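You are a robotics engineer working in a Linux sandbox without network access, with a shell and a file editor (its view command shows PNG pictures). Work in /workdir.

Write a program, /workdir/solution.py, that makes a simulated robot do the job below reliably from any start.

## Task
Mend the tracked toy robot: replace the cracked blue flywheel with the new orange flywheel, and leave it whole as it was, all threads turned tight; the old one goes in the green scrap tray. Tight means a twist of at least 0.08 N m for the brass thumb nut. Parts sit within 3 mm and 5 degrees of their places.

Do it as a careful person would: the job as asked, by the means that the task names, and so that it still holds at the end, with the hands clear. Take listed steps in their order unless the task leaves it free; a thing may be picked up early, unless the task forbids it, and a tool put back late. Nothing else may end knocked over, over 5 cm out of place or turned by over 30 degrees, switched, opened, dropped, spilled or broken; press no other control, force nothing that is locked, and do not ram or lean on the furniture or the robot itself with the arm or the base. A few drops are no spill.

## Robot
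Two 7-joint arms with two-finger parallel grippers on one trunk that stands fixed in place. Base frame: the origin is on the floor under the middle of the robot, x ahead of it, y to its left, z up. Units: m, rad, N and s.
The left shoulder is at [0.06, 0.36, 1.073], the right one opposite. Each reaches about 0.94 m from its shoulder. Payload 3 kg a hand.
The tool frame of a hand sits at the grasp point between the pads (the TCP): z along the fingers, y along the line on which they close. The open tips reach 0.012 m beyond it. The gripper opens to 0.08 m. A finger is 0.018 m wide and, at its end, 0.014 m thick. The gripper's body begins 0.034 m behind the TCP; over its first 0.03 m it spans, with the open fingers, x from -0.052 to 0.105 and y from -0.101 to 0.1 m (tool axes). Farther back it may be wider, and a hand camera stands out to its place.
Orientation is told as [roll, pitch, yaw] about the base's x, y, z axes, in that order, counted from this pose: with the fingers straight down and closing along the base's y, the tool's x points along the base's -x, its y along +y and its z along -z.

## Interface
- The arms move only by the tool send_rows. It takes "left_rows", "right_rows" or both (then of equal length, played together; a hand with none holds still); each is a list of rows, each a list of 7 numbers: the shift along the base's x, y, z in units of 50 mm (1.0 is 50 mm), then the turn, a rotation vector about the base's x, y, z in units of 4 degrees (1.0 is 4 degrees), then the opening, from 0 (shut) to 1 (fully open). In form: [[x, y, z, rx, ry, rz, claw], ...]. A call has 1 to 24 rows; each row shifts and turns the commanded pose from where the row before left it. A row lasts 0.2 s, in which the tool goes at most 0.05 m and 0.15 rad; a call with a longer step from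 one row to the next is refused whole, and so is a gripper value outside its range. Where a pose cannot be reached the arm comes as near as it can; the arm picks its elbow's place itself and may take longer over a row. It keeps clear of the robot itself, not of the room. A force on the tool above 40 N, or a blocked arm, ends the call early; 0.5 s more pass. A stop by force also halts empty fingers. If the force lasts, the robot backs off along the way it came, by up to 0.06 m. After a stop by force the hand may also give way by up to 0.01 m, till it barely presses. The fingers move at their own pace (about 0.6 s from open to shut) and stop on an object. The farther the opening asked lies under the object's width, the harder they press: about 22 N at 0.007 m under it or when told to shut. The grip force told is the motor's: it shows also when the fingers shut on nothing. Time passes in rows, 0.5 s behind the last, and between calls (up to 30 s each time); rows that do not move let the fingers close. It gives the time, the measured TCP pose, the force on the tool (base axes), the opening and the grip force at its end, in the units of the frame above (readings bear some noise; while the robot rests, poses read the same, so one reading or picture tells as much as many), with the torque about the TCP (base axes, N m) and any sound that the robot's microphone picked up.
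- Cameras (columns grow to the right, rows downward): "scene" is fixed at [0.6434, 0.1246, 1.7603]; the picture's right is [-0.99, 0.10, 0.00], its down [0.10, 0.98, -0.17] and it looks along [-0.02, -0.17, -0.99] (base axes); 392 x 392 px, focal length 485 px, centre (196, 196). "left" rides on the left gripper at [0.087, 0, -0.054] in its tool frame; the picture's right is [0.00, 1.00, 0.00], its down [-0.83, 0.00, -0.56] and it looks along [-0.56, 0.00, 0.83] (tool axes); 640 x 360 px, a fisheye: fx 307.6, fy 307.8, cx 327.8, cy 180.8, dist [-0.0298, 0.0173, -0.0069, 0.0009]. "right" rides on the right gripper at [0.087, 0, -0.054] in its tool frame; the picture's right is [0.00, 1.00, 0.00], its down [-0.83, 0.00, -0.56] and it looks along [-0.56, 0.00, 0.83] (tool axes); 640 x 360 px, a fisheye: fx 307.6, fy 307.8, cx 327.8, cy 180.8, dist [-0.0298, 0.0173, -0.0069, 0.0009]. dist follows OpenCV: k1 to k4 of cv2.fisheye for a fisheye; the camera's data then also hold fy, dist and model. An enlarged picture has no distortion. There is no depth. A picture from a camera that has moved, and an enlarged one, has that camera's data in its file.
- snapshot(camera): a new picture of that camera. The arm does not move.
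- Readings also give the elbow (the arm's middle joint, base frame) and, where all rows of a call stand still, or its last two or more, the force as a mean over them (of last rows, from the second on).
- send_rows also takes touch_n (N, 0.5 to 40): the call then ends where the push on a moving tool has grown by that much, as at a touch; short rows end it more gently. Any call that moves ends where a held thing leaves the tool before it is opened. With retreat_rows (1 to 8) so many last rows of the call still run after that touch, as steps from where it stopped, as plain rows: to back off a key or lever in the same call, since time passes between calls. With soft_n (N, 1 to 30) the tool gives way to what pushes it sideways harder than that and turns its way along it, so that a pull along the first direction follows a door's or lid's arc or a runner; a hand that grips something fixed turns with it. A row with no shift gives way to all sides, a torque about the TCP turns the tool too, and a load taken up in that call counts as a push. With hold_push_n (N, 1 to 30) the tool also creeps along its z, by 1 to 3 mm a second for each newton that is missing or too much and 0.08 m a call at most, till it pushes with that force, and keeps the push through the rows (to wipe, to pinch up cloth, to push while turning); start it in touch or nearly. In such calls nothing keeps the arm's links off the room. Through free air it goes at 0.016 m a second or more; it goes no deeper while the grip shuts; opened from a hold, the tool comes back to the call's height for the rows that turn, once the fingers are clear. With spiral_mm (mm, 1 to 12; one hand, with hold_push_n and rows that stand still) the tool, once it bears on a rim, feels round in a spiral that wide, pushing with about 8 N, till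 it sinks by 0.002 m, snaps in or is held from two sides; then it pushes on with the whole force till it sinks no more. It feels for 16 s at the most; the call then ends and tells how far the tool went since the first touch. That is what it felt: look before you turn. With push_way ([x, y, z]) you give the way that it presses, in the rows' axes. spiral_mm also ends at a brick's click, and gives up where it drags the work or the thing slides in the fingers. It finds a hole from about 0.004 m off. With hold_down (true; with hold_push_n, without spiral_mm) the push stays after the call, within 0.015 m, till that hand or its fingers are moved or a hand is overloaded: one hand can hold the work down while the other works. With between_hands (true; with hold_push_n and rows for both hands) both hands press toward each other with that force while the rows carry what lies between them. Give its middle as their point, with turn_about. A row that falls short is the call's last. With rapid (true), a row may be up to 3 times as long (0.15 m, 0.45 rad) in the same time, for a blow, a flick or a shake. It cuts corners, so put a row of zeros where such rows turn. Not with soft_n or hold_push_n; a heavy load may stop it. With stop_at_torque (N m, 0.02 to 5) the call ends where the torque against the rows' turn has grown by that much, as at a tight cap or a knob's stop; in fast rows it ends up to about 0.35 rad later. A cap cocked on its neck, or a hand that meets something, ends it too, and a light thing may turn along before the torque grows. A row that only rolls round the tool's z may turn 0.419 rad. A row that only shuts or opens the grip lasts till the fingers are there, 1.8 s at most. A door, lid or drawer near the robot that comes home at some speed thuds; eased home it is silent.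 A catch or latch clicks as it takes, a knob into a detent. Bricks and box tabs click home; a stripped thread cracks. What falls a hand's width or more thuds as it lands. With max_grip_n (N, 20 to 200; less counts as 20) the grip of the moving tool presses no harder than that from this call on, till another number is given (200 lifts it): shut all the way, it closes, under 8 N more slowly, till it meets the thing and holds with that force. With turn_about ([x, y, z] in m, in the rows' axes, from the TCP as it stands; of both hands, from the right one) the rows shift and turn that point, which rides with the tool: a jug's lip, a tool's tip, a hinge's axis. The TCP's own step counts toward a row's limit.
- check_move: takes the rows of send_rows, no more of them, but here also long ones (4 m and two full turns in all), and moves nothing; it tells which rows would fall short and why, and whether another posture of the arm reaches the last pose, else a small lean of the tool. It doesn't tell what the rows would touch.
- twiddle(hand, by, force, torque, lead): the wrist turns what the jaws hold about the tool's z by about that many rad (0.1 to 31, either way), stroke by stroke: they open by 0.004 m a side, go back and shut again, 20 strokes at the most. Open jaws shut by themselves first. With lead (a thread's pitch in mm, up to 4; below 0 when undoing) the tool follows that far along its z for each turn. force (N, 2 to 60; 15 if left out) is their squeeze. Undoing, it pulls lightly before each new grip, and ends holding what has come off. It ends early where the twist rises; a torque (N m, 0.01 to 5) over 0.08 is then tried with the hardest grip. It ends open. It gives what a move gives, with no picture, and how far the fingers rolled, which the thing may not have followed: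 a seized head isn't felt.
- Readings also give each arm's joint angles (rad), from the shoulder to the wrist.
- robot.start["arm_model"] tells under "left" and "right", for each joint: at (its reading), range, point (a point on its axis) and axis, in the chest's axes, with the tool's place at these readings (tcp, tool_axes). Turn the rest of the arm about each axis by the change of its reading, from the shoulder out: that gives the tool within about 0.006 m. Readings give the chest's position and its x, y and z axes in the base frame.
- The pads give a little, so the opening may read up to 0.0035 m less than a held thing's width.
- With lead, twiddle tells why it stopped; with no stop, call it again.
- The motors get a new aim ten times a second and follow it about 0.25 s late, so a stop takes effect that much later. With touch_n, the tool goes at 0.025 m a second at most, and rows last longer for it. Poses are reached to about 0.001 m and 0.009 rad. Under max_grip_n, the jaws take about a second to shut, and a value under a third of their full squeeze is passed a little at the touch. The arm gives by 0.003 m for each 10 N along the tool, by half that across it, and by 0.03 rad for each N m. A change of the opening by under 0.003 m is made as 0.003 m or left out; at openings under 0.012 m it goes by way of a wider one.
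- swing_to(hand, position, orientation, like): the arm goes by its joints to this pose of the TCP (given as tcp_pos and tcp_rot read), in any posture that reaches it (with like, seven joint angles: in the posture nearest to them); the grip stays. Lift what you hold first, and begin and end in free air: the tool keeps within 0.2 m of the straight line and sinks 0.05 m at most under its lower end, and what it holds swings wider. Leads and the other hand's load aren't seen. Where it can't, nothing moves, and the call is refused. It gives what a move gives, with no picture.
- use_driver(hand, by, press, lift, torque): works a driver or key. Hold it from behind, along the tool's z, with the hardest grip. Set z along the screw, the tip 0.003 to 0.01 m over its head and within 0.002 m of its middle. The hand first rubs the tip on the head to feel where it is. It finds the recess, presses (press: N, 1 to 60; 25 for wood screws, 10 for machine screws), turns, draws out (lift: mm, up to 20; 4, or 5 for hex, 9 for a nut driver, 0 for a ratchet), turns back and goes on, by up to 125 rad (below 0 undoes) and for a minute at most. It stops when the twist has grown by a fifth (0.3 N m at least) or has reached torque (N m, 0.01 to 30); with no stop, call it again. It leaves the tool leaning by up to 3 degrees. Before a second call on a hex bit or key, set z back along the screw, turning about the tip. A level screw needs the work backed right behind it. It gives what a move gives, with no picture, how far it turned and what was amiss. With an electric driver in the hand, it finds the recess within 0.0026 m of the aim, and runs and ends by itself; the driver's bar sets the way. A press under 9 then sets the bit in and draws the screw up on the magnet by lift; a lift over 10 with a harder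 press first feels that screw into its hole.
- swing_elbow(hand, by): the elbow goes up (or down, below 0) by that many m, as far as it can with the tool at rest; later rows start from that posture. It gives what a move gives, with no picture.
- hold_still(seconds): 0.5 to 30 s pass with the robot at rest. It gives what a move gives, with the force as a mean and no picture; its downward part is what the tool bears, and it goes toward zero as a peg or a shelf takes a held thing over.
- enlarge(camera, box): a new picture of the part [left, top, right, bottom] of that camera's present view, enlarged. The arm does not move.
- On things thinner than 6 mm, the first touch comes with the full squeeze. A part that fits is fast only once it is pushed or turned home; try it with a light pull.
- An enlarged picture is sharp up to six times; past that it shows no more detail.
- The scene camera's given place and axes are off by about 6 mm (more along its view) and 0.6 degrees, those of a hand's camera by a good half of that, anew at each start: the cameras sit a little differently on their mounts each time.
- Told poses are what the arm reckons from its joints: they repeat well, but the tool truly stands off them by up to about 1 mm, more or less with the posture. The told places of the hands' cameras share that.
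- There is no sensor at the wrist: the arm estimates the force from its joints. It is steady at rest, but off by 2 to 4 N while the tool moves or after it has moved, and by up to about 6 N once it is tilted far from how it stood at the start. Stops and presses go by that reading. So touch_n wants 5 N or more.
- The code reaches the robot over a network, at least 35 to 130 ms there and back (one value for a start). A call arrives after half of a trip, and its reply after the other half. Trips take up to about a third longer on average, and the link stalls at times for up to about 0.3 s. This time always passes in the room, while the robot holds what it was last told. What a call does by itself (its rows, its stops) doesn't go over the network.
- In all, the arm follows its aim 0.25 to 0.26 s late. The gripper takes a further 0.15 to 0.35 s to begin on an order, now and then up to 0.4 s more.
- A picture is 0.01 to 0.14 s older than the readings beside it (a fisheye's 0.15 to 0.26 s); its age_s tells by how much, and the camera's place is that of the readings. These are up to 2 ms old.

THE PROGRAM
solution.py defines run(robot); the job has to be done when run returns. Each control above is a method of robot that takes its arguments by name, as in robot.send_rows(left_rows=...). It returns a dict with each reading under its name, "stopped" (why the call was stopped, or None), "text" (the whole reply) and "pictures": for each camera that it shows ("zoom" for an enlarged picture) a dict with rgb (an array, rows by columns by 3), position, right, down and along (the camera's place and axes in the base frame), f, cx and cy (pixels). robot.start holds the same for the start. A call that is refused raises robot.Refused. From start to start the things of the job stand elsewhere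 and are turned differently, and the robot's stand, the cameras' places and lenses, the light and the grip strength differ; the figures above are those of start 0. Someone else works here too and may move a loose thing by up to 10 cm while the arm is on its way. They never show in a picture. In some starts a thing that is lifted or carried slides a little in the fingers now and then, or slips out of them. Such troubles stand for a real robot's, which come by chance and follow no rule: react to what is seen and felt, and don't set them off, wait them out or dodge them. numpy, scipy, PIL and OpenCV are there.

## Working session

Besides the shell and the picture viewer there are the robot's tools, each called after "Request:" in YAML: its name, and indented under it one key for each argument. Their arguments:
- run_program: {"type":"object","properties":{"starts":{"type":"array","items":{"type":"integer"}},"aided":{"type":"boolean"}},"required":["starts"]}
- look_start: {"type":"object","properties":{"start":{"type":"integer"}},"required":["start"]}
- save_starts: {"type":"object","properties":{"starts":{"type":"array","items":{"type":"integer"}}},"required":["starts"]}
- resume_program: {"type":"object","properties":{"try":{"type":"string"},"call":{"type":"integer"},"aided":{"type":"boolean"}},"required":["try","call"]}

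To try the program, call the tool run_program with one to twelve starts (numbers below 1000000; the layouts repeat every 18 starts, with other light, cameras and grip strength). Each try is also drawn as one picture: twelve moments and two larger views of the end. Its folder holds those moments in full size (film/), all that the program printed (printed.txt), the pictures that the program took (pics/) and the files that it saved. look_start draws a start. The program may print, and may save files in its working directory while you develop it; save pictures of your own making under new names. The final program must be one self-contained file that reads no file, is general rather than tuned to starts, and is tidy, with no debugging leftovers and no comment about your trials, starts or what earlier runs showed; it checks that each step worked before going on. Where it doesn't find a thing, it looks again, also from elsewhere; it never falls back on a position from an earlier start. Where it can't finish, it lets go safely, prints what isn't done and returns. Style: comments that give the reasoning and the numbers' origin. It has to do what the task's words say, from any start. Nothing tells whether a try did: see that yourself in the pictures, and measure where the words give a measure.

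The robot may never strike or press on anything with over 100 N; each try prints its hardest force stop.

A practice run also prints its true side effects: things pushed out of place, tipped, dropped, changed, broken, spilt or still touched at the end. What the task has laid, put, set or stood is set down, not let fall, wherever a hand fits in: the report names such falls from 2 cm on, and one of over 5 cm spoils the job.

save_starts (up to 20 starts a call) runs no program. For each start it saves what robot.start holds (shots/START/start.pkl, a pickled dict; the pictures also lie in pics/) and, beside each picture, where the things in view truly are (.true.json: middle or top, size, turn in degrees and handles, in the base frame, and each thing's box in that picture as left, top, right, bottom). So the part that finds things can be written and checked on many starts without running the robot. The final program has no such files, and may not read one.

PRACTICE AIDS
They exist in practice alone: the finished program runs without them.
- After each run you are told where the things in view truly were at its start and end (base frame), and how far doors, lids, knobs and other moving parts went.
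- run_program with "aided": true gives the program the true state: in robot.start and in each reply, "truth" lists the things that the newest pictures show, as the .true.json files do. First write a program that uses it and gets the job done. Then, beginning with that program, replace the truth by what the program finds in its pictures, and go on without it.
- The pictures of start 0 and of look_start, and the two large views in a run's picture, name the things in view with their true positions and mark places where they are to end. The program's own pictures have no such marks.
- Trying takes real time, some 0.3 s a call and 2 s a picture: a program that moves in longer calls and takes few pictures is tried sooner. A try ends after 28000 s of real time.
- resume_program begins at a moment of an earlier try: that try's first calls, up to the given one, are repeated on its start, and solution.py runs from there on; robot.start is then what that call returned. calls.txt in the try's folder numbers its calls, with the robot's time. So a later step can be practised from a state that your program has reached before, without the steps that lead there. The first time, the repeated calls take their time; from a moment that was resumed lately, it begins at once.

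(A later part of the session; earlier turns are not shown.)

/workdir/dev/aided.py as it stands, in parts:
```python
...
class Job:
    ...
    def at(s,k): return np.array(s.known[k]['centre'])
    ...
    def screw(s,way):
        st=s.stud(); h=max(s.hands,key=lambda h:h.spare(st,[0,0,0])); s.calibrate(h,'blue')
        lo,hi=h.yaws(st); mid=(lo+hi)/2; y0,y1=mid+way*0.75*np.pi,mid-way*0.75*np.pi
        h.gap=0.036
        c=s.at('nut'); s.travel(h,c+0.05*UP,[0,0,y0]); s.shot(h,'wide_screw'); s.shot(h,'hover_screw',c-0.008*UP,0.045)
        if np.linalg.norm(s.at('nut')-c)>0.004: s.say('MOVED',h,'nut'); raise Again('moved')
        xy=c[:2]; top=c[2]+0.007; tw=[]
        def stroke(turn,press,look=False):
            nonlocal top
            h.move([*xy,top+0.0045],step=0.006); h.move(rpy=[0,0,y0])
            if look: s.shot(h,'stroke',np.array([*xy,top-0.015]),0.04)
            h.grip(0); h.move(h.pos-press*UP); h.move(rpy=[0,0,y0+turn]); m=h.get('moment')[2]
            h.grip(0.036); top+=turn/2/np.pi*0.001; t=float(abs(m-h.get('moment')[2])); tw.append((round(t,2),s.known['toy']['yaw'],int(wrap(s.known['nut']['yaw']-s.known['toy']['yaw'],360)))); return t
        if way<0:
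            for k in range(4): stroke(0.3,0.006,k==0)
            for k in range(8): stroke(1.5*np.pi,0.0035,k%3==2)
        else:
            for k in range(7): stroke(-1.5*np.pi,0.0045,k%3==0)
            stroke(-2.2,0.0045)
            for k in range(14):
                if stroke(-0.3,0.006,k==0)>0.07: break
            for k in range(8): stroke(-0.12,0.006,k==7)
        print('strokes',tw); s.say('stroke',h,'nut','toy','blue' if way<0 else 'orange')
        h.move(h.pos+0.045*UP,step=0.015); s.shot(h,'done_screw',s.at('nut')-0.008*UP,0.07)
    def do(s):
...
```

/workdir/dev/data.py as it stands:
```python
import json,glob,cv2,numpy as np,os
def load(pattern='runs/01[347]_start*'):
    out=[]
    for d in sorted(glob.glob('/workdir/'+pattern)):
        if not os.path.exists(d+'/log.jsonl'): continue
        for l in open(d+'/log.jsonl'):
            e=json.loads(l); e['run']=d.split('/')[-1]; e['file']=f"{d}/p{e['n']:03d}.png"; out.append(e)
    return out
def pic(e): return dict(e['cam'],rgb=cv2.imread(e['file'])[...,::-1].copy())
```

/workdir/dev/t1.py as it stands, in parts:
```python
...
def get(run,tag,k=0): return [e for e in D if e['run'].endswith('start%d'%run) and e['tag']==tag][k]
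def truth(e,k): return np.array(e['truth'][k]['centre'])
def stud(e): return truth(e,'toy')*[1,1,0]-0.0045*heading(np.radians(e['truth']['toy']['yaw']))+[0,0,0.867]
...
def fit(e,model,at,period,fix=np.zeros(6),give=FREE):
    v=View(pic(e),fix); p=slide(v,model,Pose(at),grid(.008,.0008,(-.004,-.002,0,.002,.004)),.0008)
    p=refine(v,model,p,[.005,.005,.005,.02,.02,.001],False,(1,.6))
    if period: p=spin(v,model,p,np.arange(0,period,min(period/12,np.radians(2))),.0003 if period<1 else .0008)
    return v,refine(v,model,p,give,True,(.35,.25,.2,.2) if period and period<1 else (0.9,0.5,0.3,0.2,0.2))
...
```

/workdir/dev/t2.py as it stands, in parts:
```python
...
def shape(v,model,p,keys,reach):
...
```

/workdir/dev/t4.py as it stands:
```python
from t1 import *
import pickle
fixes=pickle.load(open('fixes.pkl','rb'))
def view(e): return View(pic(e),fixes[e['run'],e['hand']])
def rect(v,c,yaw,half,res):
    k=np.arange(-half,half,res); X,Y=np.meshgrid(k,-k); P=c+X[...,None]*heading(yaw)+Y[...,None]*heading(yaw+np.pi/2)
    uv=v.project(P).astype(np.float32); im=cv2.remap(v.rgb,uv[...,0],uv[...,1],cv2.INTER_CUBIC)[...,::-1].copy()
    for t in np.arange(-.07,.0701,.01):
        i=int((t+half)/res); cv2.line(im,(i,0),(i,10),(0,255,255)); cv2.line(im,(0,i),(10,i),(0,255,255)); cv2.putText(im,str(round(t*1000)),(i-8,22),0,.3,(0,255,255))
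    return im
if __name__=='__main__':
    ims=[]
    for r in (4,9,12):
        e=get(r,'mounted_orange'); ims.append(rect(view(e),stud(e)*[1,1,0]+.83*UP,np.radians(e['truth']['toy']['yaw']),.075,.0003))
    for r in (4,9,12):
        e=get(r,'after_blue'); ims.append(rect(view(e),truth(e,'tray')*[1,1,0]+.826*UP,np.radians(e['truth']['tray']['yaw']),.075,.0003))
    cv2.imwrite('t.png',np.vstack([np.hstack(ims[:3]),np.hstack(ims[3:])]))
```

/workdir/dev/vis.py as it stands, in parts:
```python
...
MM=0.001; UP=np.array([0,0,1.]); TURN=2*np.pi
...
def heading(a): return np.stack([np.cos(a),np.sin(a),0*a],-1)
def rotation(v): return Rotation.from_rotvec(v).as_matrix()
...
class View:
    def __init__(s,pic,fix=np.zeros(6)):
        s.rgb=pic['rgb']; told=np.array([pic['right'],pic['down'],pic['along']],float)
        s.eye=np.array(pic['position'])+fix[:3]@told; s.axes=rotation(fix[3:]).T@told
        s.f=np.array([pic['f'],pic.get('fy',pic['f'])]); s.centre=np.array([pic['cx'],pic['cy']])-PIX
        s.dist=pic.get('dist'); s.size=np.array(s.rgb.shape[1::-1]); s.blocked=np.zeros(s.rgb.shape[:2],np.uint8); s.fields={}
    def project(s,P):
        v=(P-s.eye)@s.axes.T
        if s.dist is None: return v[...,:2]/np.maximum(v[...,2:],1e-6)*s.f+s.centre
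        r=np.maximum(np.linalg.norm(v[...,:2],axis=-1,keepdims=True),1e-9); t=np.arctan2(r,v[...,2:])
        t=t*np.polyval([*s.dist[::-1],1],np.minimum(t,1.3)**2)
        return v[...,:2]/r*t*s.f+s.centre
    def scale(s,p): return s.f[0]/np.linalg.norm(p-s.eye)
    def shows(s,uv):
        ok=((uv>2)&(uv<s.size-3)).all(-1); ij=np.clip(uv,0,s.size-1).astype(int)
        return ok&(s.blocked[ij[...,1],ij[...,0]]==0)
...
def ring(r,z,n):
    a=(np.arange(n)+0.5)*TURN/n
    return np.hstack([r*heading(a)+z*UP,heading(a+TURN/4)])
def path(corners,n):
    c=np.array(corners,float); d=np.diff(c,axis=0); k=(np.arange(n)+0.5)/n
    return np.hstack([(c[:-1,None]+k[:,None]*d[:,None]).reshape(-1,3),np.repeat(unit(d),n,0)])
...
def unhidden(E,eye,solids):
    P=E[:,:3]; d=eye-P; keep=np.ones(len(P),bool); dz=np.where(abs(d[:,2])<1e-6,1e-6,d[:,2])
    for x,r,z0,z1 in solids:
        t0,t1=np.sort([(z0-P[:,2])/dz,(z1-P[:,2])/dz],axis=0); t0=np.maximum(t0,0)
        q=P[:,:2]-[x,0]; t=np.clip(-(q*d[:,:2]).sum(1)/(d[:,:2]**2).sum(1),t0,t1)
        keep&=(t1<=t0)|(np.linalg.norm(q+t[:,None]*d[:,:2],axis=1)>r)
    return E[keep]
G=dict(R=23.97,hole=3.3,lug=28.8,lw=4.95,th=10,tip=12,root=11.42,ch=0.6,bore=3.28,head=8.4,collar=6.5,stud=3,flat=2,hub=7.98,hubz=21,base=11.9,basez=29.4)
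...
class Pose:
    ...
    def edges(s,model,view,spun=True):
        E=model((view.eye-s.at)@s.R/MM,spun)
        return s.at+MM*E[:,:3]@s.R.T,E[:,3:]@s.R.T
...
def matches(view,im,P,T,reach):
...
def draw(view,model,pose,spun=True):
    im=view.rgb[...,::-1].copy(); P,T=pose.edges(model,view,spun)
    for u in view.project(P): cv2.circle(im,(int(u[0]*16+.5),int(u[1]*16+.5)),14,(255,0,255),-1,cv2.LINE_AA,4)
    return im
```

View /workdir/dev/t.png

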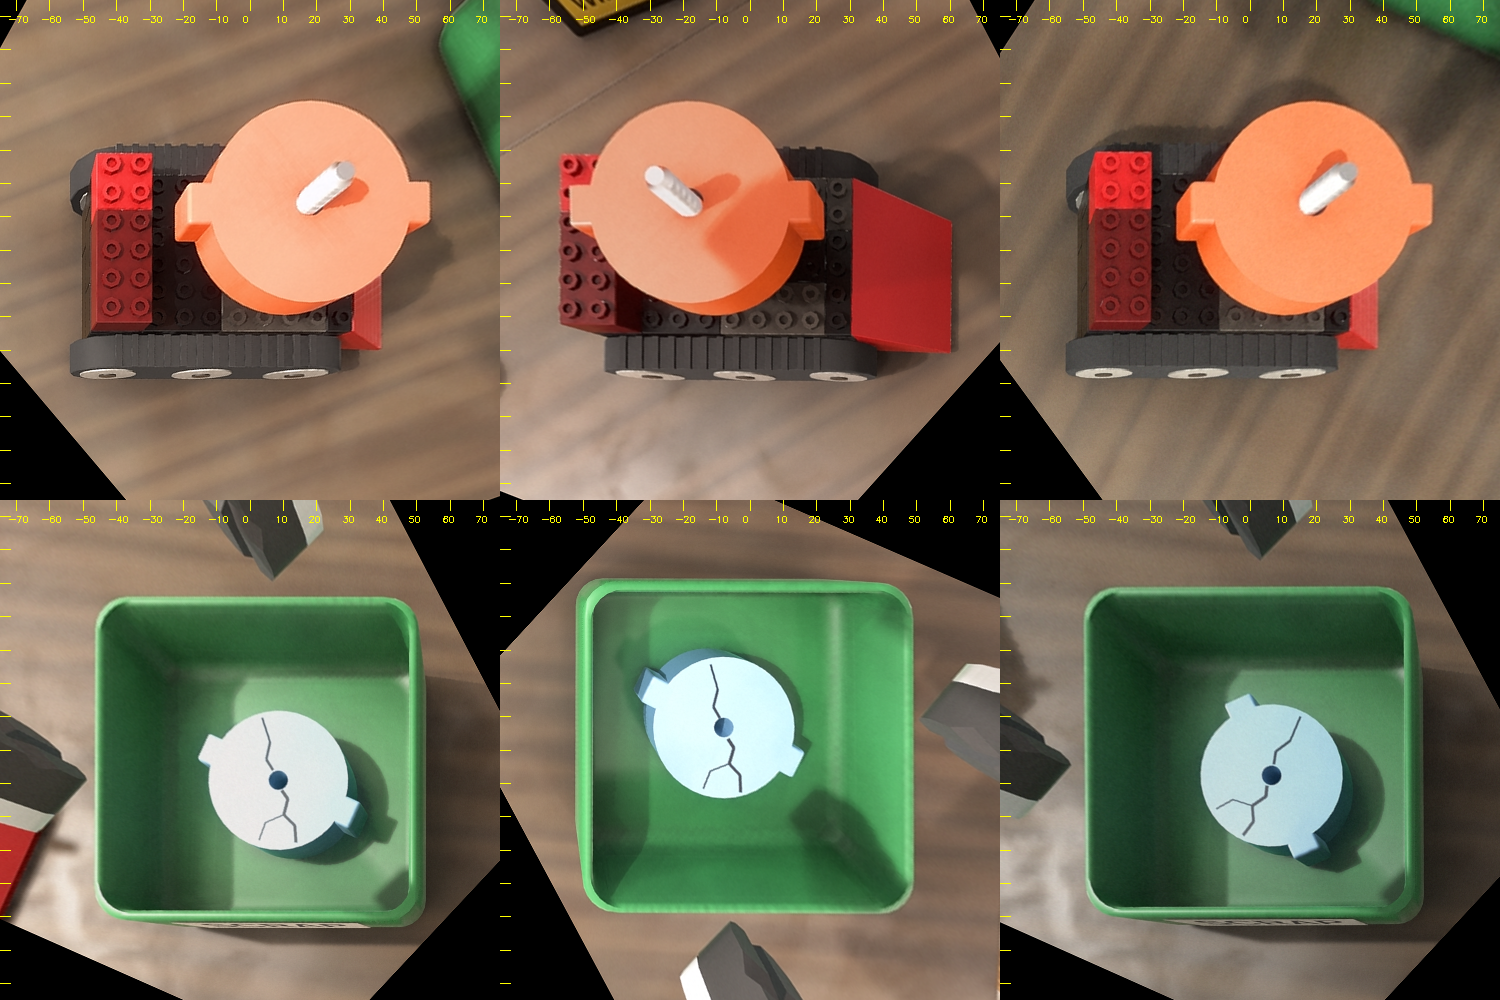

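```bash
cd /workdir/dev; cat >> vis.py <<'E'
G.update(wx=32,wz=41,fx=62,fz=65,wy=24,b0=48,b1=32,bz=31.5,by=24,rim=48.3,rimz=25,lip=46,lipz=25,foot=47)
def toy_edges(eye,spun=True,over=()):
    g=G
    wedge=path([(g['wx'],-g['wy'],-g['wz']),(g['wx'],g['wy'],-g['wz']),(g['fx'],g['wy'],-g['fz']),(g['fx'],-g['wy'],-g['fz']),(g['wx'],-g['wy'],-g['wz'])],24)
    if eye[0]-g['wx']+(eye[2]+g['wz'])*1.25<0: wedge=wedge[:24]
    bricks=path([(-x,y*g['by'],-g['bz']) for x,y in((g['b0'],-1),(g['b0'],1),(g['b1'],1),(g['b1'],-1),(g['b0'],-1))],18)
    return unhidden(np.vstack([wedge,bricks]),eye,[(0,12,-41,-29),*over])
def tray_edges(eye,spun=True):
    g=G; E=[]
    for k in range(4):
        out,side=heading(k*TURN/4),heading((k+1)*TURN/4)
        for r,z in ([(g['lip'],g['lipz']),(g['foot'],0)] if eye@out>75 else [(g['rim'],g['rimz'])]):
            E.append(path([r*out+z*UP-38*side,r*out+z*UP+38*side],40 if z else 20))
    return np.vstack(E)
E
cat > t5.py <<'E'
from t4 import *
def normal(v,model,p,keys,reach,free):
    im=cv2.GaussianBlur(v.rgb.astype(np.float32),(0,0),1.0); px=v.scale(p.at)*MM
    eye=(v.eye-p.at)@p.R/MM; E=model(eye); dE=[]
    for k in keys:
        G[k]+=1e-5; E2=model(eye); G[k]-=1e-5
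        if E2.shape!=E.shape: return 0,0
        dE.append((E2-E)[:,:3]/1e-5)
    P,T=p.edges(model,v); reach=max(1.5,reach*px); ok,goal,n,w=matches(v,im,P,T,reach); dE=np.array(dE)[:,ok]; L=E[ok,:3]
    def miss(x): return ((v.project(p.at+x[:3]*MM+MM*(L+np.tensordot(x[6:],dE,1))@(rotation(x[3:6]/20)@p.R).T)-goal)*n).sum(1)
    x=np.zeros(6+len(keys)); e=miss(x); J=np.array([(miss(x+1e-4*d)-e)/1e-4 for d in np.eye(len(x))]).T; W=w/(1+(e/(0.5*reach))**2)**2
    H=J.T@(W[:,None]*J); b=J.T@(W*e); H[:6,:6]+=np.diag([1e-3 if f else 1e6 for f in free])
    K=H[6:,:6]@np.linalg.inv(H[:6,:6]); return H[6:,6:]-K@H[:6,6:],b[6:]-K@b[:6]
mounted=lambda eye,spun=True: toy_edges(eye,spun,[(0,25,-21,-11),(24,6,-21,-11),(-24,6,-21,-11),(0,12.5,-11,9)])
toys=[];trays=[]
for e in D:
    if e['tag'] in('mounted_orange','mounted_nut','done_screw') and (e['run'],e['hand']) in fixes:
        k='orange' if truth(e,'orange')[2]>.84 else 'blue'
        v,p=fit(e,blue_edges if e['tag']!='mounted_orange' else wheel_edges,truth(e,k)+.005*UP,np.pi,fixes[e['run'],e['hand']])
        toys.append((v,Pose(p.at+.011*UP,rotation(np.radians(e['truth']['toy']['yaw'])*UP))))
    if e['tag'] in('after_blue','wide_lay_blue'):
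        trays.append((view(e),Pose(truth(e,'tray')*[1,1,0]+.8*UP,rotation(np.radians(e['truth']['tray']['yaw'])*UP))))
for S,model,keys in((toys,mounted,['wx','wz','fx','fz','wy','b0','b1','bz','by']),(trays,tray_edges,['rim','rimz','lip','lipz','foot'])):
    for reach in(3,2.5,2,1.5,1,1,.6,.6):
        H=np.eye(len(keys))*.1;b=0
        for v,p in S:
            h,g=normal(v,model,p,keys,reach,[0,0,0,0,0,1]); H=H+h; b=b+g
        for k,d in zip(keys,-np.linalg.solve(H,b)): G[k]+=d
    print(len(S),{k:round(float(G[k]),2) for k in keys})
ims=[cv2.resize(draw(v,m,p),(400,400)) for (v,p),m in [(toys[i],mounted) for i in(3,10,20,31)]+[(trays[i],tray_edges) for i in(1,5,11,21)]]
cv2.imwrite('t.png',np.vstack([np.hstack(ims[:4]),np.hstack(ims[4:])]))
E
python3 t5.py
```

```text
60 {'wx': 31.99, 'wz': 38.27, 'fx': 61.93, 'fz': 63.11, 'wy': 23.9, 'b0': 47.73, 'b1': 31.88, 'bz': 29.54, 'by': 23.98}
34 {'rim': 48.0, 'rimz': 25.83, 'lip': 46.0, 'lipz': 25.0, 'foot': 47.0}
```

View /workdir/dev/t.png

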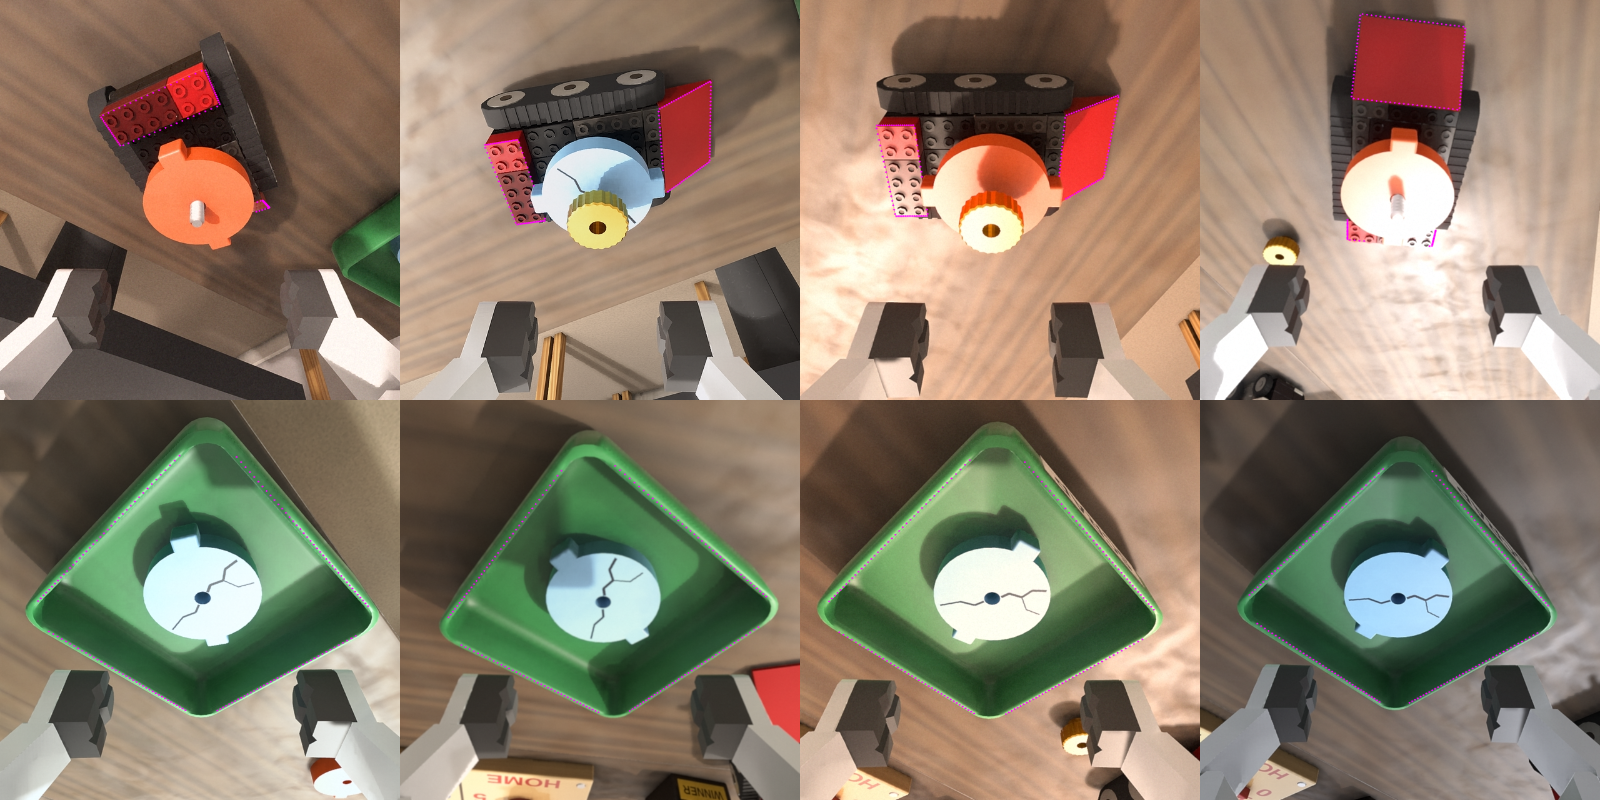

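```bash
cd /workdir/dev; sed -i 's/^G.update(wx.*/G.update(wx=32,wz=38.3,fx=62,fz=63.1,wy=24,b0=47.8,b1=31.9,bz=29.5,by=24,rim=49,rimz=25,foot=45)/' vis.py; cat > t6.py <<'E'
from t4 import *
import collections
def logs(rgb):
    L=np.log(rgb.astype(np.float32)+8); C=np.dstack([L[...,0]-L[...,1],L[...,1]-L[...,2],L.mean(2)])
    ok=rgb.max(2)>35
    return C-np.median(C[ok],0)
S=collections.defaultdict(list)
for e in D:
    if e['tag'].startswith('wide_') and (e['run'],e['hand']) in fixes: v=view(e); cam='hand'
    else: continue
    C=logs(v.rgb)
    def add(k,P):
        uv=v.project(P)
        if v.shows(uv).all() and (uv[:,1]<230).all(): S[cam,k].append(np.median(C[uv[:,1].astype(int),uv[:,0].astype(int)],0))
    r=ring(1,0,16)[:,:3]
    add('orange',truth(e,'orange')+.005*UP+.018*r); add('blue',truth(e,'blue')+.005*UP+.018*r); add('nut',truth(e,'nut')+.007*UP+.007*r)
    add('tray',truth(e,'tray')+.04*r); add('red',stud(e)+.046*heading(np.radians(e['truth']['toy']['yaw']))-.05*UP+.008*r)
    if 'cup' in e['truth']: add('cup',truth(e,'cup')+.035*UP+.012*r)
for s in range(18):
    st=pickle.load(open(f'/workdir/shots/{s}/start.pkl','rb')); C=logs(st['pictures']['scene']['rgb'])
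    for t in json.load(open(f'/workdir/shots/{s}/pics/000_scene.true.json'))['things']:
        k={'orange flywheel':'orange','brass thumb nut':'nut','cracked blue flywheel':'blue','green scrap tray':'tray','trophy cup':'cup'}.get(t['name'])
        if k and 'box' in t:
            b=np.array(t['box'],float); c=(b[:2]+b[2:])/2; uv=c+ring(1,0,16)[:,:2]*{'orange':7,'blue':9,'nut':3,'tray':15,'cup':8}[k]; uv=np.clip(uv,0,391).astype(int)
            S['scene',k].append(np.median(C[uv[:,1],uv[:,0]],0))
np.set_printoptions(precision=2,suppress=True,linewidth=200)
for k in sorted(S): a=np.array(S[k]); print(k,len(a),*[np.percentile(a[:,i],[0,10,50,90,100]) for i in range(3)])
E
python3 t6.py
```

```text
('hand', 'blue') 33 [-0.46 -0.45 -0.42 -0.36 -0.29] [-0.34 -0.34 -0.32 -0.28 -0.22] [0.14 0.31 0.61 0.72 0.75]
('hand', 'cup') 2 [0.31 0.32 0.35 0.38 0.39] [1.24 1.33 1.66 2.   2.08] [-0.69 -0.67 -0.6  -0.53 -0.51]
('hand', 'nut') 43 [-0.25 -0.15  0.12  0.14  0.14] [-0.13  0.2   0.88  0.92  0.98] [-0.23 -0.21 -0.05  0.82  0.89]
('hand', 'orange') 33 [-0.09  0.23  0.47  0.69  0.71] [-0.09  0.04  0.25  0.56  0.57] [-0.04  0.15  0.33  0.55  0.84]
('hand', 'red') 91 [-0.44  0.13  1.06  1.28  1.35] [-0.34 -0.14 -0.1  -0.03  0.93] [-0.87 -0.79 -0.43 -0.08  0.57]
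('hand', 'tray') 27 [-0.86 -0.83 -0.53 -0.51 -0.5 ] [0.2  0.21 0.23 0.35 0.37] [-0.59 -0.41 -0.2  -0.05 -0.03]
('scene', 'blue') 18 [-0.41 -0.4  -0.36 -0.33 -0.31] [-0.33 -0.33 -0.27 -0.21 -0.19] [0.47 0.5  0.58 0.66 0.68]
('scene', 'cup') 6 [0.24 0.26 0.36 0.4  0.43] [1.41 1.49 1.78 2.2  2.26] [-0.98 -0.9  -0.66 -0.32 -0.29]
('scene', 'nut') 18 [-0.04 -0.04  0.04  0.1   0.11] [0.47 0.5  0.62 0.7  0.72] [-0.01  0.2   0.42  0.5   0.55]
('scene', 'orange') 18 [-0.    0.03  0.2   0.35  0.64] [-0.06 -0.03  0.09  0.19  0.4 ] [0.35 0.39 0.5  0.59 0.63]
('scene', 'tray') 18 [-0.8  -0.79 -0.76 -0.68 -0.65] [0.29 0.29 0.31 0.34 0.36] [-0.11 -0.07  0.03  0.08  0.13]
```

```bash
mkdir -p /workdir/src; cd /workdir/src; cat > a_head.py <<'E'
"""Mend the tracked toy robot: swap its cracked flywheel for the new one.

The thumb nut is unscrewed and set aside, the old wheel goes into the scrap tray, the new wheel
goes on the stud, and the nut is screwed back on and tightened.

Everything is located by laying an edge model of it over enlarged pictures: glare can wash the
colour out of a part, but not its outline. Every step starts from a fresh look and ends with a
check, so a part that was moved or has slipped is looked for again and the step is repeated.
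"""
import cv2
import numpy as np
from scipy.optimize import least_squares
from scipy.spatial.transform import Rotation

MM = 0.001
TURN = 2 * np.pi
UP = np.array([0.0, 0.0, 1.0])

# Sizes of the things, measured in calibrated pictures of them. A part's frame lies in the middle
# of its top face (a wheel's x along its lugs), the toy's at the tip of its stud (x toward the
# nose), the tray's in the middle of its foot.
NAME = {"nut": "thumb nut", "old": "blue flywheel", "new": "orange flywheel",
        "toy": "toy robot", "tray": "scrap tray"}
RADIUS = {"nut": 12 * MM, "old": 24 * MM, "new": 24 * MM}
HEIGHT = {"nut": 14 * MM, "old": 10 * MM, "new": 10 * MM}
SPAN = {"nut": 12 * MM, "old": 29.5 * MM, "new": 29.5 * MM, "toy": 67 * MM, "tray": 68 * MM}
STUD_TIP = 67 * MM      # above the table
WHEEL_TOP = -11 * MM    # top of a seated wheel, from the stud's tip
NUT_TOP = 3 * MM        # top of the tight nut, from the stud's tip
THREAD = 6 * MM         # the nut rises this far before it is free
LEAD = 1 * MM           # per turn
TRAY_FLOOR = 4 * MM
TRAY_RIM = 26 * MM


class Retry(Exception):
    """A step did not work out; the hands are safe and it can be begun again."""


def wrap(angle, period=TURN):
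    return (angle + period / 2) % period - period / 2


def heading(angle):
    return np.stack([np.cos(angle), np.sin(angle), np.zeros_like(angle)], -1)


def rotation(vector):
    return Rotation.from_rotvec(vector).as_matrix()


def unit(vectors):
    return vectors / np.maximum(np.linalg.norm(vectors, axis=-1, keepdims=True), 1e-12)


def apart(a, b):
    """Horizontal distance."""
    return np.linalg.norm(np.asarray(a)[..., :2] - np.asarray(b)[..., :2], axis=-1)


class Pose:
    """A place and its axes (columns); `share` is how much of the model a picture bore out."""

    def __init__(self, at, axes=np.eye(3), share=0.0):
        self.at, self.axes, self.share = np.array(at, float), axes, share

    @property
    def yaw(self):
        return np.arctan2(self.axes[1, 0], self.axes[0, 0])

    @property
    def tilt(self):
        return np.arccos(np.clip(self.axes[2, 2], -1, 1))

    def points(self, local):
        return self.at + np.asarray(local) @ self.axes.T

    def shifted(self, by):
        return Pose(self.at + by, self.axes)

    def carry(self, local):
        return Pose(self.points(local.at), self.axes @ local.axes)

    def relative(self, other):
        return Pose((other.at - self.at) @ self.axes, self.axes.T @ other.axes)


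def upright(at, yaw=0.0):
    return Pose(at, rotation(yaw * UP))


E
cat > b_vision.py <<'E'
# ---------------------------------------------------------------------------------------------
# Edge models. Each gives, for an eye in the thing's frame, the edges that can be seen from there
# as rows [point, tangent], in mm. Without `spun` they leave out what depends on the thing's yaw.

def ring(radius, z, count):
    angles = (np.arange(count) + 0.5) * TURN / count
    return np.hstack([radius * heading(angles) + z * UP, heading(angles + TURN / 4)])


def polyline(corners, count):
    corners = np.array(corners, float)
    sides = np.diff(corners, axis=0)
    along = (np.arange(count)[:, None] + 0.5) / count
    points = (corners[:-1, None] + along * sides[:, None]).reshape(-1, 3)
    return np.hstack([points, np.repeat(unit(sides), count, 0)])


def flanks(eye, radius, low, high, count):
    """The two lines in which the eye sees the side of a cylinder end."""
    toward = np.arctan2(eye[1], eye[0])
    aside = np.arccos(min(1, radius / max(np.hypot(*eye[:2]), 1e-9)))
    return np.vstack([polyline([radius * heading(toward + side * aside) + z * UP for z in (low, high)], count)
                      for side in (1, -1)])


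def unhidden(edges, eye, solids):
    """The edges that no cylinder (x of its axis, radius, low, high) hides from the eye."""
    points = edges[:, :3]
    rays = eye - points
    climb = np.where(abs(rays[:, 2]) < 1e-6, 1e-6, rays[:, 2])
    keep = np.ones(len(edges), bool)
    for x, radius, low, high in solids:
        enter, leave = np.sort([(low - points[:, 2]) / climb, (high - points[:, 2]) / climb], axis=0)
        enter = np.maximum(enter, 0)
        start = points[:, :2] - [x, 0]
        nearest = np.clip(-(start * rays[:, :2]).sum(1) / (rays[:, :2] ** 2).sum(1), enter, leave)
        keep &= (leave <= enter) | (np.linalg.norm(start + nearest[:, None] * rays[:, :2], axis=1) > radius)
    return edges[keep]


def wheel_edges(eye, spun, covers=()):
    rims = np.vstack([ring(23.97, 0, 96), ring(23.97, -10, 64)])
    edges, solids = [ring(3.3, 0, 24)], [(0, 23.7, -9.9, -0.1), *covers]
    if spun:
        rims = rims[abs(rims[:, 1]) > 5.5]
        for end in (1, -1):
            edges += [polyline([(end * 24.2, y, 0), (end * 28.2, y, 0)], 5) for y in (-4.95, 4.95)]
            edges += [polyline([(end * 28.8, -4, z), (end * 28.8, 4, z)], 7) for z in (0, -10)]
            solids.append((end * 24, 4.6, -9.9, -0.1))
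    return unhidden(np.vstack([rims, *edges]), eye, solids)


def nut_edges(eye, spun, covers=()):
    """A head with 24 teeth and a 0.6 mm chamfer, over a plain collar."""
    def rim(inset, z):
        if not spun:
            return ring(11.7 - inset, z, 48)
        k = np.arange(49)
        return polyline((np.where(k % 2, 11.42, 12) - inset)[:, None] * heading(k * TURN / 48) + z * UP, 2)

    def facing(edges, rise):
        normals = unit(edges[:, :3] * [1, 1, 0]) + rise * UP
        return edges[(normals * (eye - edges[:, :3])).sum(1) > 0]

    edges = [rim(0.6, 0) if eye[2] > 0 else facing(rim(0.6, 0), 1),
             rim(0, -8.4) if eye[2] < -8.4 else facing(rim(0, -8.4), 0),
             ring(3.28, 0, 32), ring(3.28, -14, 32), ring(6.5, -14, 32)]
    if spun:
        edges.append(facing(rim(0, -0.6), 1))
    if abs(unit(eye)[2]) < 0.5:
        edges += [flanks(eye, 11.9, -8, -1, 8), flanks(eye, 6.5, -14, -8.4, 6)]
    return unhidden(np.vstack(edges), eye, [(0, 11.2, -8.3, -0.7), (0, 6.3, -13.9, -0.1), *covers])


def stud_edges(eye, spun, covers=()):
    """The stud, with the flat of its tip, and the two steps of the hub under it."""
    edges = np.vstack([ring(2, 0, 24), flanks(eye, 3, -20, -2, 30), ring(7.98, -21, 48),
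                       flanks(eye, 7.98, -28, -22, 4), ring(11.9, -29.4, 32)])
    return unhidden(edges, eye, [(0, 2.9, -21, -1), (0, 7.8, -29.4, -21.1), *covers])


def toy_edges(eye, spun, covers=()):
    """The red parts, which tell the toy's heading: the nose wedge and the bricks at the rear."""
    ridge, lip = np.array([32, 0, -38.3]), np.array([62, 0, -63.1])
    side = np.array([0, 24, 0])
    wedge = [ridge - side, ridge + side]
    if (eye - ridge) @ np.cross(lip - ridge, side) > 0:
        wedge += [lip + side, lip - side, ridge - side]
    bricks = [(x, y, -29.5) for x, y in ((-47.8, -24), (-47.8, 24), (-31.9, 24), (-31.9, -24), (-47.8, -24))]
    return unhidden(np.vstack([polyline(wedge, 24), polyline(bricks, 18)]), eye, [(0, 12, -41, -29), *covers])


def tray_edges(eye, spun, covers=()):
    """The outline: on each side the rim or the foot, whichever the eye sees farther out."""
    edges = []
    for k in range(4):
        out, side = heading(k * TURN / 4), heading((k + 1) * TURN / 4)
        half, z = min(((49.3, 24.5), (45.5, 1)), key=lambda e: (eye @ out - e[0]) / (eye[2] - e[1]))
        edges.append(polyline([half * out + z * UP + end * side for end in (-38, 38)], 40))
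    return np.vstack(edges)


class Model:
    """An edge model, the period of its symmetry, and the cylinders that stand in front of it."""

    def __init__(self, edges, period, size, covers=()):
        self.edges, self.period, self.size, self.covers = edges, period, size, covers

    def covered(self, covers):
        return Model(self.edges, self.period, self.size, covers)

    def seen(self, pose, view, spun=True):
        edges = self.edges((view.eye - pose.at) @ pose.axes / MM, spun, self.covers)
        return pose.points(MM * edges[:, :3]), edges[:, 3:] @ pose.axes.T


WHEEL = Model(wheel_edges, TURN / 2, 24 * MM)
STUD = Model(stud_edges, 0, 12 * MM)
MODEL = {"old": WHEEL, "new": WHEEL, "nut": Model(nut_edges, TURN / 24, 12 * MM),
         "toy": Model(toy_edges, TURN, 50 * MM), "tray": Model(tray_edges, TURN / 4, 50 * MM)}


# ---------------------------------------------------------------------------------------------
# Pictures

class View:
    """A picture and its camera. `fix` corrects the told camera: a shift and a turn in its own axes."""

    def __init__(self, picture, fix, blocked=None):
        self.picture, self.fix, self.rgb = picture, fix, picture["rgb"]
        told = np.array([picture["right"], picture["down"], picture["along"]], float)
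        self.eye = np.array(picture["position"]) + fix[:3] @ told
        self.axes = rotation(fix[3:]).T @ told
        self.focal = np.array([picture["f"], picture.get("fy") or picture["f"]])
        self.centre = np.array([picture["cx"], picture["cy"]]) - 0.5    # to whole-numbered pixel middles
        self.dist = picture.get("dist")
        self.size = np.array(self.rgb.shape[1::-1])
        self.blocked = np.zeros(self.rgb.shape[:2], np.uint8) if blocked is None else blocked
        self.fields = {}

    def project(self, points):
        local = (points - self.eye) @ self.axes.T
        if self.dist is None:
            return local[..., :2] / np.maximum(local[..., 2:], 1e-4) * self.focal + self.centre
        angle = np.arctan2(np.linalg.norm(local[..., :2], axis=-1, keepdims=True), local[..., 2:])
        bent = angle * np.polyval([*self.dist[::-1], 1], np.minimum(angle, 1.3) ** 2)
        return unit(local[..., :2]) * bent * self.focal + self.centre

    def pixels_per_metre(self, point):
        return self.focal[0] / np.linalg.norm(point - self.eye)

    def sample(self, image, pixels):
        index = np.clip(pixels + 0.5, 0, self.size - 1).astype(int)
        return image[index[..., 1], index[..., 0]]

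    def shows(self, pixels):
        return ((pixels > 2) & (pixels < self.size - 3)).all(-1) & (self.sample(self.blocked, pixels) == 0)

    def block(self, corners):
        """Leave out what a convex body with these corners covers."""
        outline = np.clip(self.project(corners), -5000, 5000).astype(np.int32)
        cv2.fillConvexPoly(self.blocked, cv2.convexHull(outline), 1)

    def edge_normals(self, points, tangents):
        pixels = self.project(points)
        along = unit(self.project(points + 0.1 * MM * tangents) - pixels)
        return pixels, np.stack([-along[..., 1], along[..., 0]], -1)

    def tints(self):
        """Log red/green, log green/blue and log brightness, each counted from the picture's median.
        The table fills most of any picture, so this takes out the light and the colour cast."""
        logs = np.log(self.rgb.astype(np.float32) + 8)
        tints = np.dstack([logs[..., 0] - logs[..., 1], logs[..., 1] - logs[..., 2], logs.mean(2)])
        return tints - np.median(tints[(self.rgb.max(2) > 35) & (self.blocked == 0)], axis=0)

    def green(self):
        """The same view with only the tray's colour left, so that only its outline makes edges."""
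        red, green, blue = np.moveaxis(cv2.GaussianBlur(self.rgb, (0, 0), 1).astype(np.float32) + 8, 2, 0)
        mask = 200 * ((green > 1.12 * red) & (green > 1.1 * blue)).astype(np.uint8)
        return View({**self.picture, "rgb": np.dstack([mask] * 3)}, self.fix, self.blocked)

    def field(self, slack):
        slack = max(1, round(slack))
        if slack not in self.fields:
            self.fields[slack] = direction_field(self.rgb, slack)
        return self.fields[slack]


def direction_field(rgb, slack):
    """The edge direction at each pixel as (cos, sin) of twice its angle, spread over `slack` pixels.
    Contrast above the grain (about 5 grey levels) counts fully, so faint and strong edges weigh alike."""
    blur = max(0.8, 0.35 * slack)
    image = cv2.GaussianBlur(rgb.astype(np.float32), (0, 0), blur)
    gx, gy = (cv2.Sobel(image, -1, *order, scale=1 / 8) for order in ((1, 0), (0, 1)))
    xx, yy, xy = (gx * gx).sum(2), (gy * gy).sum(2), (gx * gy).sum(2)
    field = np.dstack([xx - yy, 2 * xy]) / (xx + yy + (5 / blur) ** 2)[..., None]
    return cv2.GaussianBlur(field, (0, 0), 0.3 * slack)


def agreement(view, points, tangents, slack):
    """How well the picture's edges run along the model's (1 at best), within `slack` metres."""
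    pixels, normals = view.edge_normals(points, tangents)
    field = view.sample(view.field(slack * view.pixels_per_metre(points.reshape(-1, 3).mean(0))), pixels)
    nx, ny = normals[..., 0], normals[..., 1]
    shown = view.shows(pixels)
    total = (shown * (field[..., 0] * (nx * nx - ny * ny) + field[..., 1] * 2 * nx * ny)).sum(-1)
    return total / np.maximum(shown.sum(-1), 0.7 * shown.shape[-1])


def best_shift(view, model, guess, reach, depth, step, spun=False):
    """Try every place within `reach` across the line of sight and `depth` along it."""
    sight = guess.at - view.eye
    across = unit(np.cross(sight, view.axes[1]))
    steps = np.arange(-round(reach / step), round(reach / step) + 1) * step
    # One step in depth changes the thing's apparent size by one step across.
    stride = np.linalg.norm(sight) * step / model.size
    depths = np.arange(-round(depth / stride), round(depth / stride) + 1) * stride
    grid = np.array([(a, b, d) for a in steps for b in steps for d in depths if np.hypot(a, b) < reach + step])
    shifts = grid @ [across, unit(np.cross(sight, across)), unit(sight)]
    points, tangents = model.seen(guess, view, spun)
    scores = agreement(view, points[::2] + shifts[:, None], tangents[::2], step)
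    return Pose(guess.at + shifts[scores.argmax()], guess.axes, scores.max())


def best_spin(view, model, guess, reach):
    """Try the turns about the thing's axis, in steps that move its rim by a fraction of its features."""
    step = min(model.period / 12, 1 * MM / model.size)
    angles = np.arange(-min(reach, model.period / 2), min(reach, model.period / 2), step)
    poses = [Pose(guess.at, guess.axes @ rotation(angle * UP)) for angle in angles]
    return max(poses, key=lambda pose: agreement(view, *model.seen(pose, view), step * model.size))


def nearest_edges(image, pixels, normals, reach):
    """Along each normal, the offset (to a fraction of a pixel) and the weight of the likeliest edge."""
    offsets = np.arange(-reach - 1, reach + 1.01, 0.5)
    lines = (pixels[:, None] + offsets[:, None] * normals[:, None]).astype(np.float32)
    profile = cv2.remap(image, lines[..., 0], lines[..., 1], cv2.INTER_CUBIC, borderMode=cv2.BORDER_REPLICATE)
    slope = np.linalg.norm(profile[:, 2:] - profile[:, :-2], axis=2)
    before, here, after, offsets = slope[:, :-2], slope[:, 1:-1], slope[:, 2:], offsets[2:-2]
    peaks = (here >= before) & (here > after)
    best = np.arange(len(pixels)), (peaks * np.sqrt(here) * np.exp(-0.5 * (offsets / reach) ** 2)).argmax(1)
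    before, here, after = before[best], here[best], after[best]
    fraction = np.clip((before - after) / np.minimum(before - 2 * here + after, -1e-6), -2, 2) / 4
    return offsets[best[1]] + fraction, peaks[best] * here ** 2 / (here ** 2 + 9)


def refine(view, model, guess, give, reaches, spun=True):
    """Pull the model onto the edges, looking for them within each of `reaches` (mm) in turn.
    `give` is how far the guess may be off: three shifts and three turns, in base axes."""
    image = cv2.GaussianBlur(view.rgb.astype(np.float32), (0, 0), 1)
    per_mm = view.pixels_per_metre(guess.at) * MM
    stiffness = np.array(give, float) ** -2
    change, pose = np.zeros(6), guess

    def changed(by):
        return Pose(guess.at + by[:3], rotation(by[3:]) @ guess.axes)

    for reach in np.maximum(1.5, per_mm * np.array(reaches)):
        points, tangents = model.seen(pose, view, spun)
        pixels, normals = view.edge_normals(points, tangents)
        shown = view.shows(pixels)
        if shown.sum() < 20:
            return Pose(guess.at, guess.axes)
        pixels, normals, local = pixels[shown], normals[shown], (points[shown] - pose.at) @ pose.axes
        offsets, weights = nearest_edges(image, pixels, normals, reach)

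        def misses(by):
            return ((view.project(changed(by).points(local)) - pixels) * normals).sum(1) - offsets

        for _ in range(4):
            miss = misses(change)
            slopes = np.array([misses(change + 1e-6 * axis) - miss for axis in np.eye(6)]) / 1e-6
            trust = weights / (1 + (miss / (0.3 * reach)) ** 2) ** 2 / (0.6 * reach) ** 2
            change = change - np.linalg.solve((slopes * trust) @ slopes.T + np.diag(stiffness),
                                              (slopes * trust) @ miss + stiffness * change)
        pose = changed(change)
    met = abs(misses(change)) < max(0.8, 0.008 * model.size / MM * per_mm)
    pose.share = (weights * met).sum() / max(len(met), 0.5 * len(points))
    return pose


def fit(view, model, guess, reach, depth, spin=TURN, lean=0.05):
    """The pose of a round thing near the guess. Its tilt may differ from the guess's by about `lean`."""
    step = max(model.size / 24, reach / 22)
    pose = best_shift(view, model, guess, reach, depth, step)
    loose = [max(5 * MM, depth / 2)] * 3 + [lean, lean]
    pose = refine(view, model, pose, loose + [0.001], (1.4 * step / MM, 0.7 * step / MM), spun=False)
    if model.period:
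        pose = best_spin(view, model, pose, spin)
    reaches = np.array([1, 0.6, 0.4, 0.3, 0.3]) * (0.8 if model.size > 20 * MM else 0.5)
    return refine(view, model, pose, loose + [0.2 if model.period else 0.001], reaches)


def fit_flat(view, model, guess, reach, spin):
    """The pose of the toy or the tray, which stand level at a known height."""
    step = max(1.5 * MM, reach / 8)
    turns = np.arange(-round(spin * model.size / step), round(spin * model.size / step) + 1) * step / model.size
    pose = max((best_shift(view, model, upright(guess.at, guess.yaw + turn), reach, 0, step, True)
                for turn in turns), key=lambda found: found.share)
    # Back along the line of sight to the known height.
    pose.at = view.eye + (pose.at - view.eye) * (guess.at[2] - view.eye[2]) / (pose.at[2] - view.eye[2])
    give = [max(reach, 0.3 * MM)] * 2 + [0.5 * MM, 0.001, 0.001, 0.2]
    return refine(view, model, pose, give, (1.5 * step / MM, 2, 1.2, 1))


def colour_fits(view, kind, pose):
    """Whether a part has its colour. Side and bore are included: they keep it when the top glares."""
    body = np.vstack([ring(share * RADIUS[kind], -drop * HEIGHT[kind], 24)[:, :3]
                      for share, drop in ((0.08, 0), (0.7, 0), (0.9, 0), (0.97, 0.3), (0.97, 0.5))])
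    pixels = view.project(pose.points(body))
    red, green, blue = view.sample(view.rgb, pixels[view.shows(pixels)]).astype(float).T + 8
    cool = (blue > 1.12 * red).sum()
    if kind == "old":
        return cool > 0.1 * len(body)
    return cool < 0.1 * len(body) and (red > 1.3 * blue).sum() > 0.1 * len(body)


def candidates(view, kind, level, count):
    """The likeliest places of a thing in a wide picture, from a plan of it drawn at that level."""
    cell = 1.5 * MM
    plan = np.stack(np.broadcast_arrays(np.arange(0.3, 1.2, cell), np.arange(-0.6, 0.7, cell)[:, None], level), -1)
    pixels = view.project(plan).astype(np.float32)
    shown = cv2.erode(view.shows(pixels).astype(np.uint8), np.ones((3, 3))).astype(np.float32)

    def drawn(image):
        return cv2.remap(image, pixels[..., 0], pixels[..., 1], cv2.INTER_LINEAR, borderMode=cv2.BORDER_REPLICATE)

    def mean_over(image, mask):
        return cv2.filter2D(image * shown, -1, (mask / abs(mask).sum()).astype(np.float32))

    redness, warmth, light = np.moveaxis(drawn(view.tints()), 2, 0)
    side = np.arange(-round(1.2 * SPAN[kind] / cell), round(1.2 * SPAN[kind] / cell) + 1) * cell / MM
    x, y = np.meshgrid(side, side)
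    if kind in RADIUS:
        # A round outline, with more of the part's colour inside it than round it. The orange top
        # can be as pale as the table, but is then brighter.
        colour = np.clip({"old": -(redness + warmth) / 0.6, "nut": warmth / 0.6,
                          "new": np.minimum(redness / 0.15 + 1, redness / 0.5 + light / 0.5)}[kind], 0, 1)
        away, angle = np.hypot(x, y) * MM / RADIUS[kind], 2 * np.arctan2(y, x)
        outline = np.exp(-0.5 * ((away - 1) * RADIUS[kind] / cell) ** 2)
        field = direction_field(drawn(view.rgb), 1)
        scores = (mean_over(field[..., 0], outline * np.cos(angle)) + mean_over(field[..., 1], outline * np.sin(angle))
                  + mean_over(colour, (away > 0.5) & (away < 0.9)) - mean_over(colour, (away > 1.2) & (away < 1.45)))
        yaws = np.zeros_like(scores)
    else:
        colour = np.clip(redness / 0.5 - 0.6 if kind == "toy" else np.minimum(-redness / 0.2 - 1, warmth / 0.1), 0, 1)
        turns, sheets = np.arange(0, MODEL[kind].period, TURN / 36), []
        for turn in turns:
            u, v = x * np.cos(turn) + y * np.sin(turn), y * np.cos(turn) - x * np.sin(turn)
            if kind == "toy":
                patches = (abs(v) < 24) & ((abs(u - 47) < 15) | (abs(u + 40) < 8))
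                rest = (abs(v) < 36) & (abs(u - 7) < 66) & ~patches & (np.hypot(u, v) > 34)
            else:
                edge = np.maximum(abs(u), abs(v))
                patches, rest = (edge > 35) & (edge < 49), (edge > 53) & (edge < 62)
            sheets.append(mean_over(colour, patches) - mean_over(colour, rest))
        scores, yaws = np.max(sheets, 0), turns[np.argmax(sheets, 0)]
    found = []
    for _ in range(count):
        best = np.unravel_index(scores.argmax(), scores.shape)
        if scores[best] < 0.25:
            break
        found.append(upright(plan[best], yaws[best]))
        scores[apart(plan, plan[best]) < SPAN[kind]] = 0
    return found


E
cd ../dev; cat > ev.py <<'E'
import sys,time,pickle,collections; sys.path.insert(0,'/workdir/dev')
from data import *
exec(open('/workdir/src/a_head.py').read()+open('/workdir/src/b_vision.py').read())
np.set_printoptions(precision=2,suppress=True,linewidth=200)
D=load(); fixes=pickle.load(open('/workdir/dev/fixes.pkl','rb'))
for k in (('017_start10','right'),('017_start13','right'),('017_start16','right'),('014_start3','left')): fixes.pop(k)
K={'old':'blue','new':'orange','nut':'nut','toy':'toy','tray':'tray'}
def tp(e,k):
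    t=e['truth'][K[k]]; c=np.array(t['centre']); y=np.radians(t['yaw'])
    return upright(c+HEIGHT[k]/2*UP if k in HEIGHT else c*[1,1,0]+.8*UP if k=='tray' else c*[1,1,0]-.0045*heading(y)+.867*UP,y)
def view(e): return View(pic(e),fixes.get((e['run'],e.get('hand')),np.zeros(6)))
def draw(view,model,pose,spun=True):
    im=view.rgb[...,::-1].copy(); P,T=model.seen(pose,view,spun)
    for u in view.project(P): cv2.circle(im,(int(u[0]*16+.5),int(u[1]*16+.5)),14,(255,0,255),-1,cv2.LINE_AA,4)
    return im
E
cat > e1.py <<'E'
from ev import *
R=collections.defaultdict(list); t0=time.time()
for e in D:
    if e['tag'] in('survey','end') and 'hand' not in e:
        v=view(e)
        for k in K:
            t=tp(e,k)
            if not v.shows(v.project(t.at)): continue
            c=candidates(v,k,{'toy':.828,'tray':.825}.get(k,t.at[2]),5); d=[apart(p.at,t.at) for p in c]
            i=next((i for i,x in enumerate(d) if x<.035),-1); R[k,e['tag']].append(i)
            if k in('toy','tray') and i>=0: R[k,'yaw'].append(int(np.degrees(wrap(c[i].yaw-t.yaw,MODEL[k].period))))
for k in sorted(R): print(k,R[k])
print(time.time()-t0)
E
python3 e1.py
```

```text
('new', 'end') [0, 0, 0, 0, 0, 0, 0, 0, 0, 0, 0, 0, 0, 0, 0, 0, 0]
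('new', 'survey') [0, 0, 0, 0, 0, 1, 0, 0, 0, 0, 0, 0, 0, 0, 0, 0, 0]
('nut', 'end') [0, 0, 0, 0, 0, 0, 0, 0, 0, 0, 0, 0, 0, 0, 0, 0, 0]
('nut', 'survey') [0, 0, 0, 0, 0, 0, 0, 0, 0, 0, 0, 0, 0, 0, 0, 0, 0]
('old', 'end') [0, 0, 0, 0, 0, 0, 0, 0, 2, 0, 0, 0, 0, 0, 0, 0, 0]
('old', 'survey') [0, 0, 0, 0, 0, 0, 0, 0, 0, 0, 0, 0, 0, 0, 0, 0, 0]
('toy', 'end') [0, 0, 0, 0, 0, 0, 0, 0, 0, 0, 0, 0, 0, 0, 0, 0, 0]
('toy', 'survey') [0, 0, 0, 0, 0, 0, 0, 0, 0, 0, 0, 0, 0, 0, 0, 0, 0]
('toy', 'yaw') [-3, -3, -5, -6, -1, -2, 2, -4, -5, 0, -1, 1, -4, 0, -3, 0, -4, 0, -5, 3, 0, -1, -6, -2, 0, -3, 0, 0, -2, -4, 2, 1, -4, -2]
('tray', 'end') [0, 0, 0, 0, 0, 0, 0, 0, 0, 0, 0, 0, 0, 0, 0, 0, 0]
('tray', 'survey') [0, 0, 0, 0, 0, 0, 0, 0, 0, 0, 0, 0, 0, 0, 0, 0, 0]
('tray', 'yaw') [-4, -4, -3, -3, 0, 0, -3, -3, -3, -3, -3, -3, -3, -3, -3, -3, -3, -3, -3, -3, -3, -3, -3, -3, -3, -3, -3, -3, -3, -3, -3, -3, -3, -3]
94.34581804275513
```

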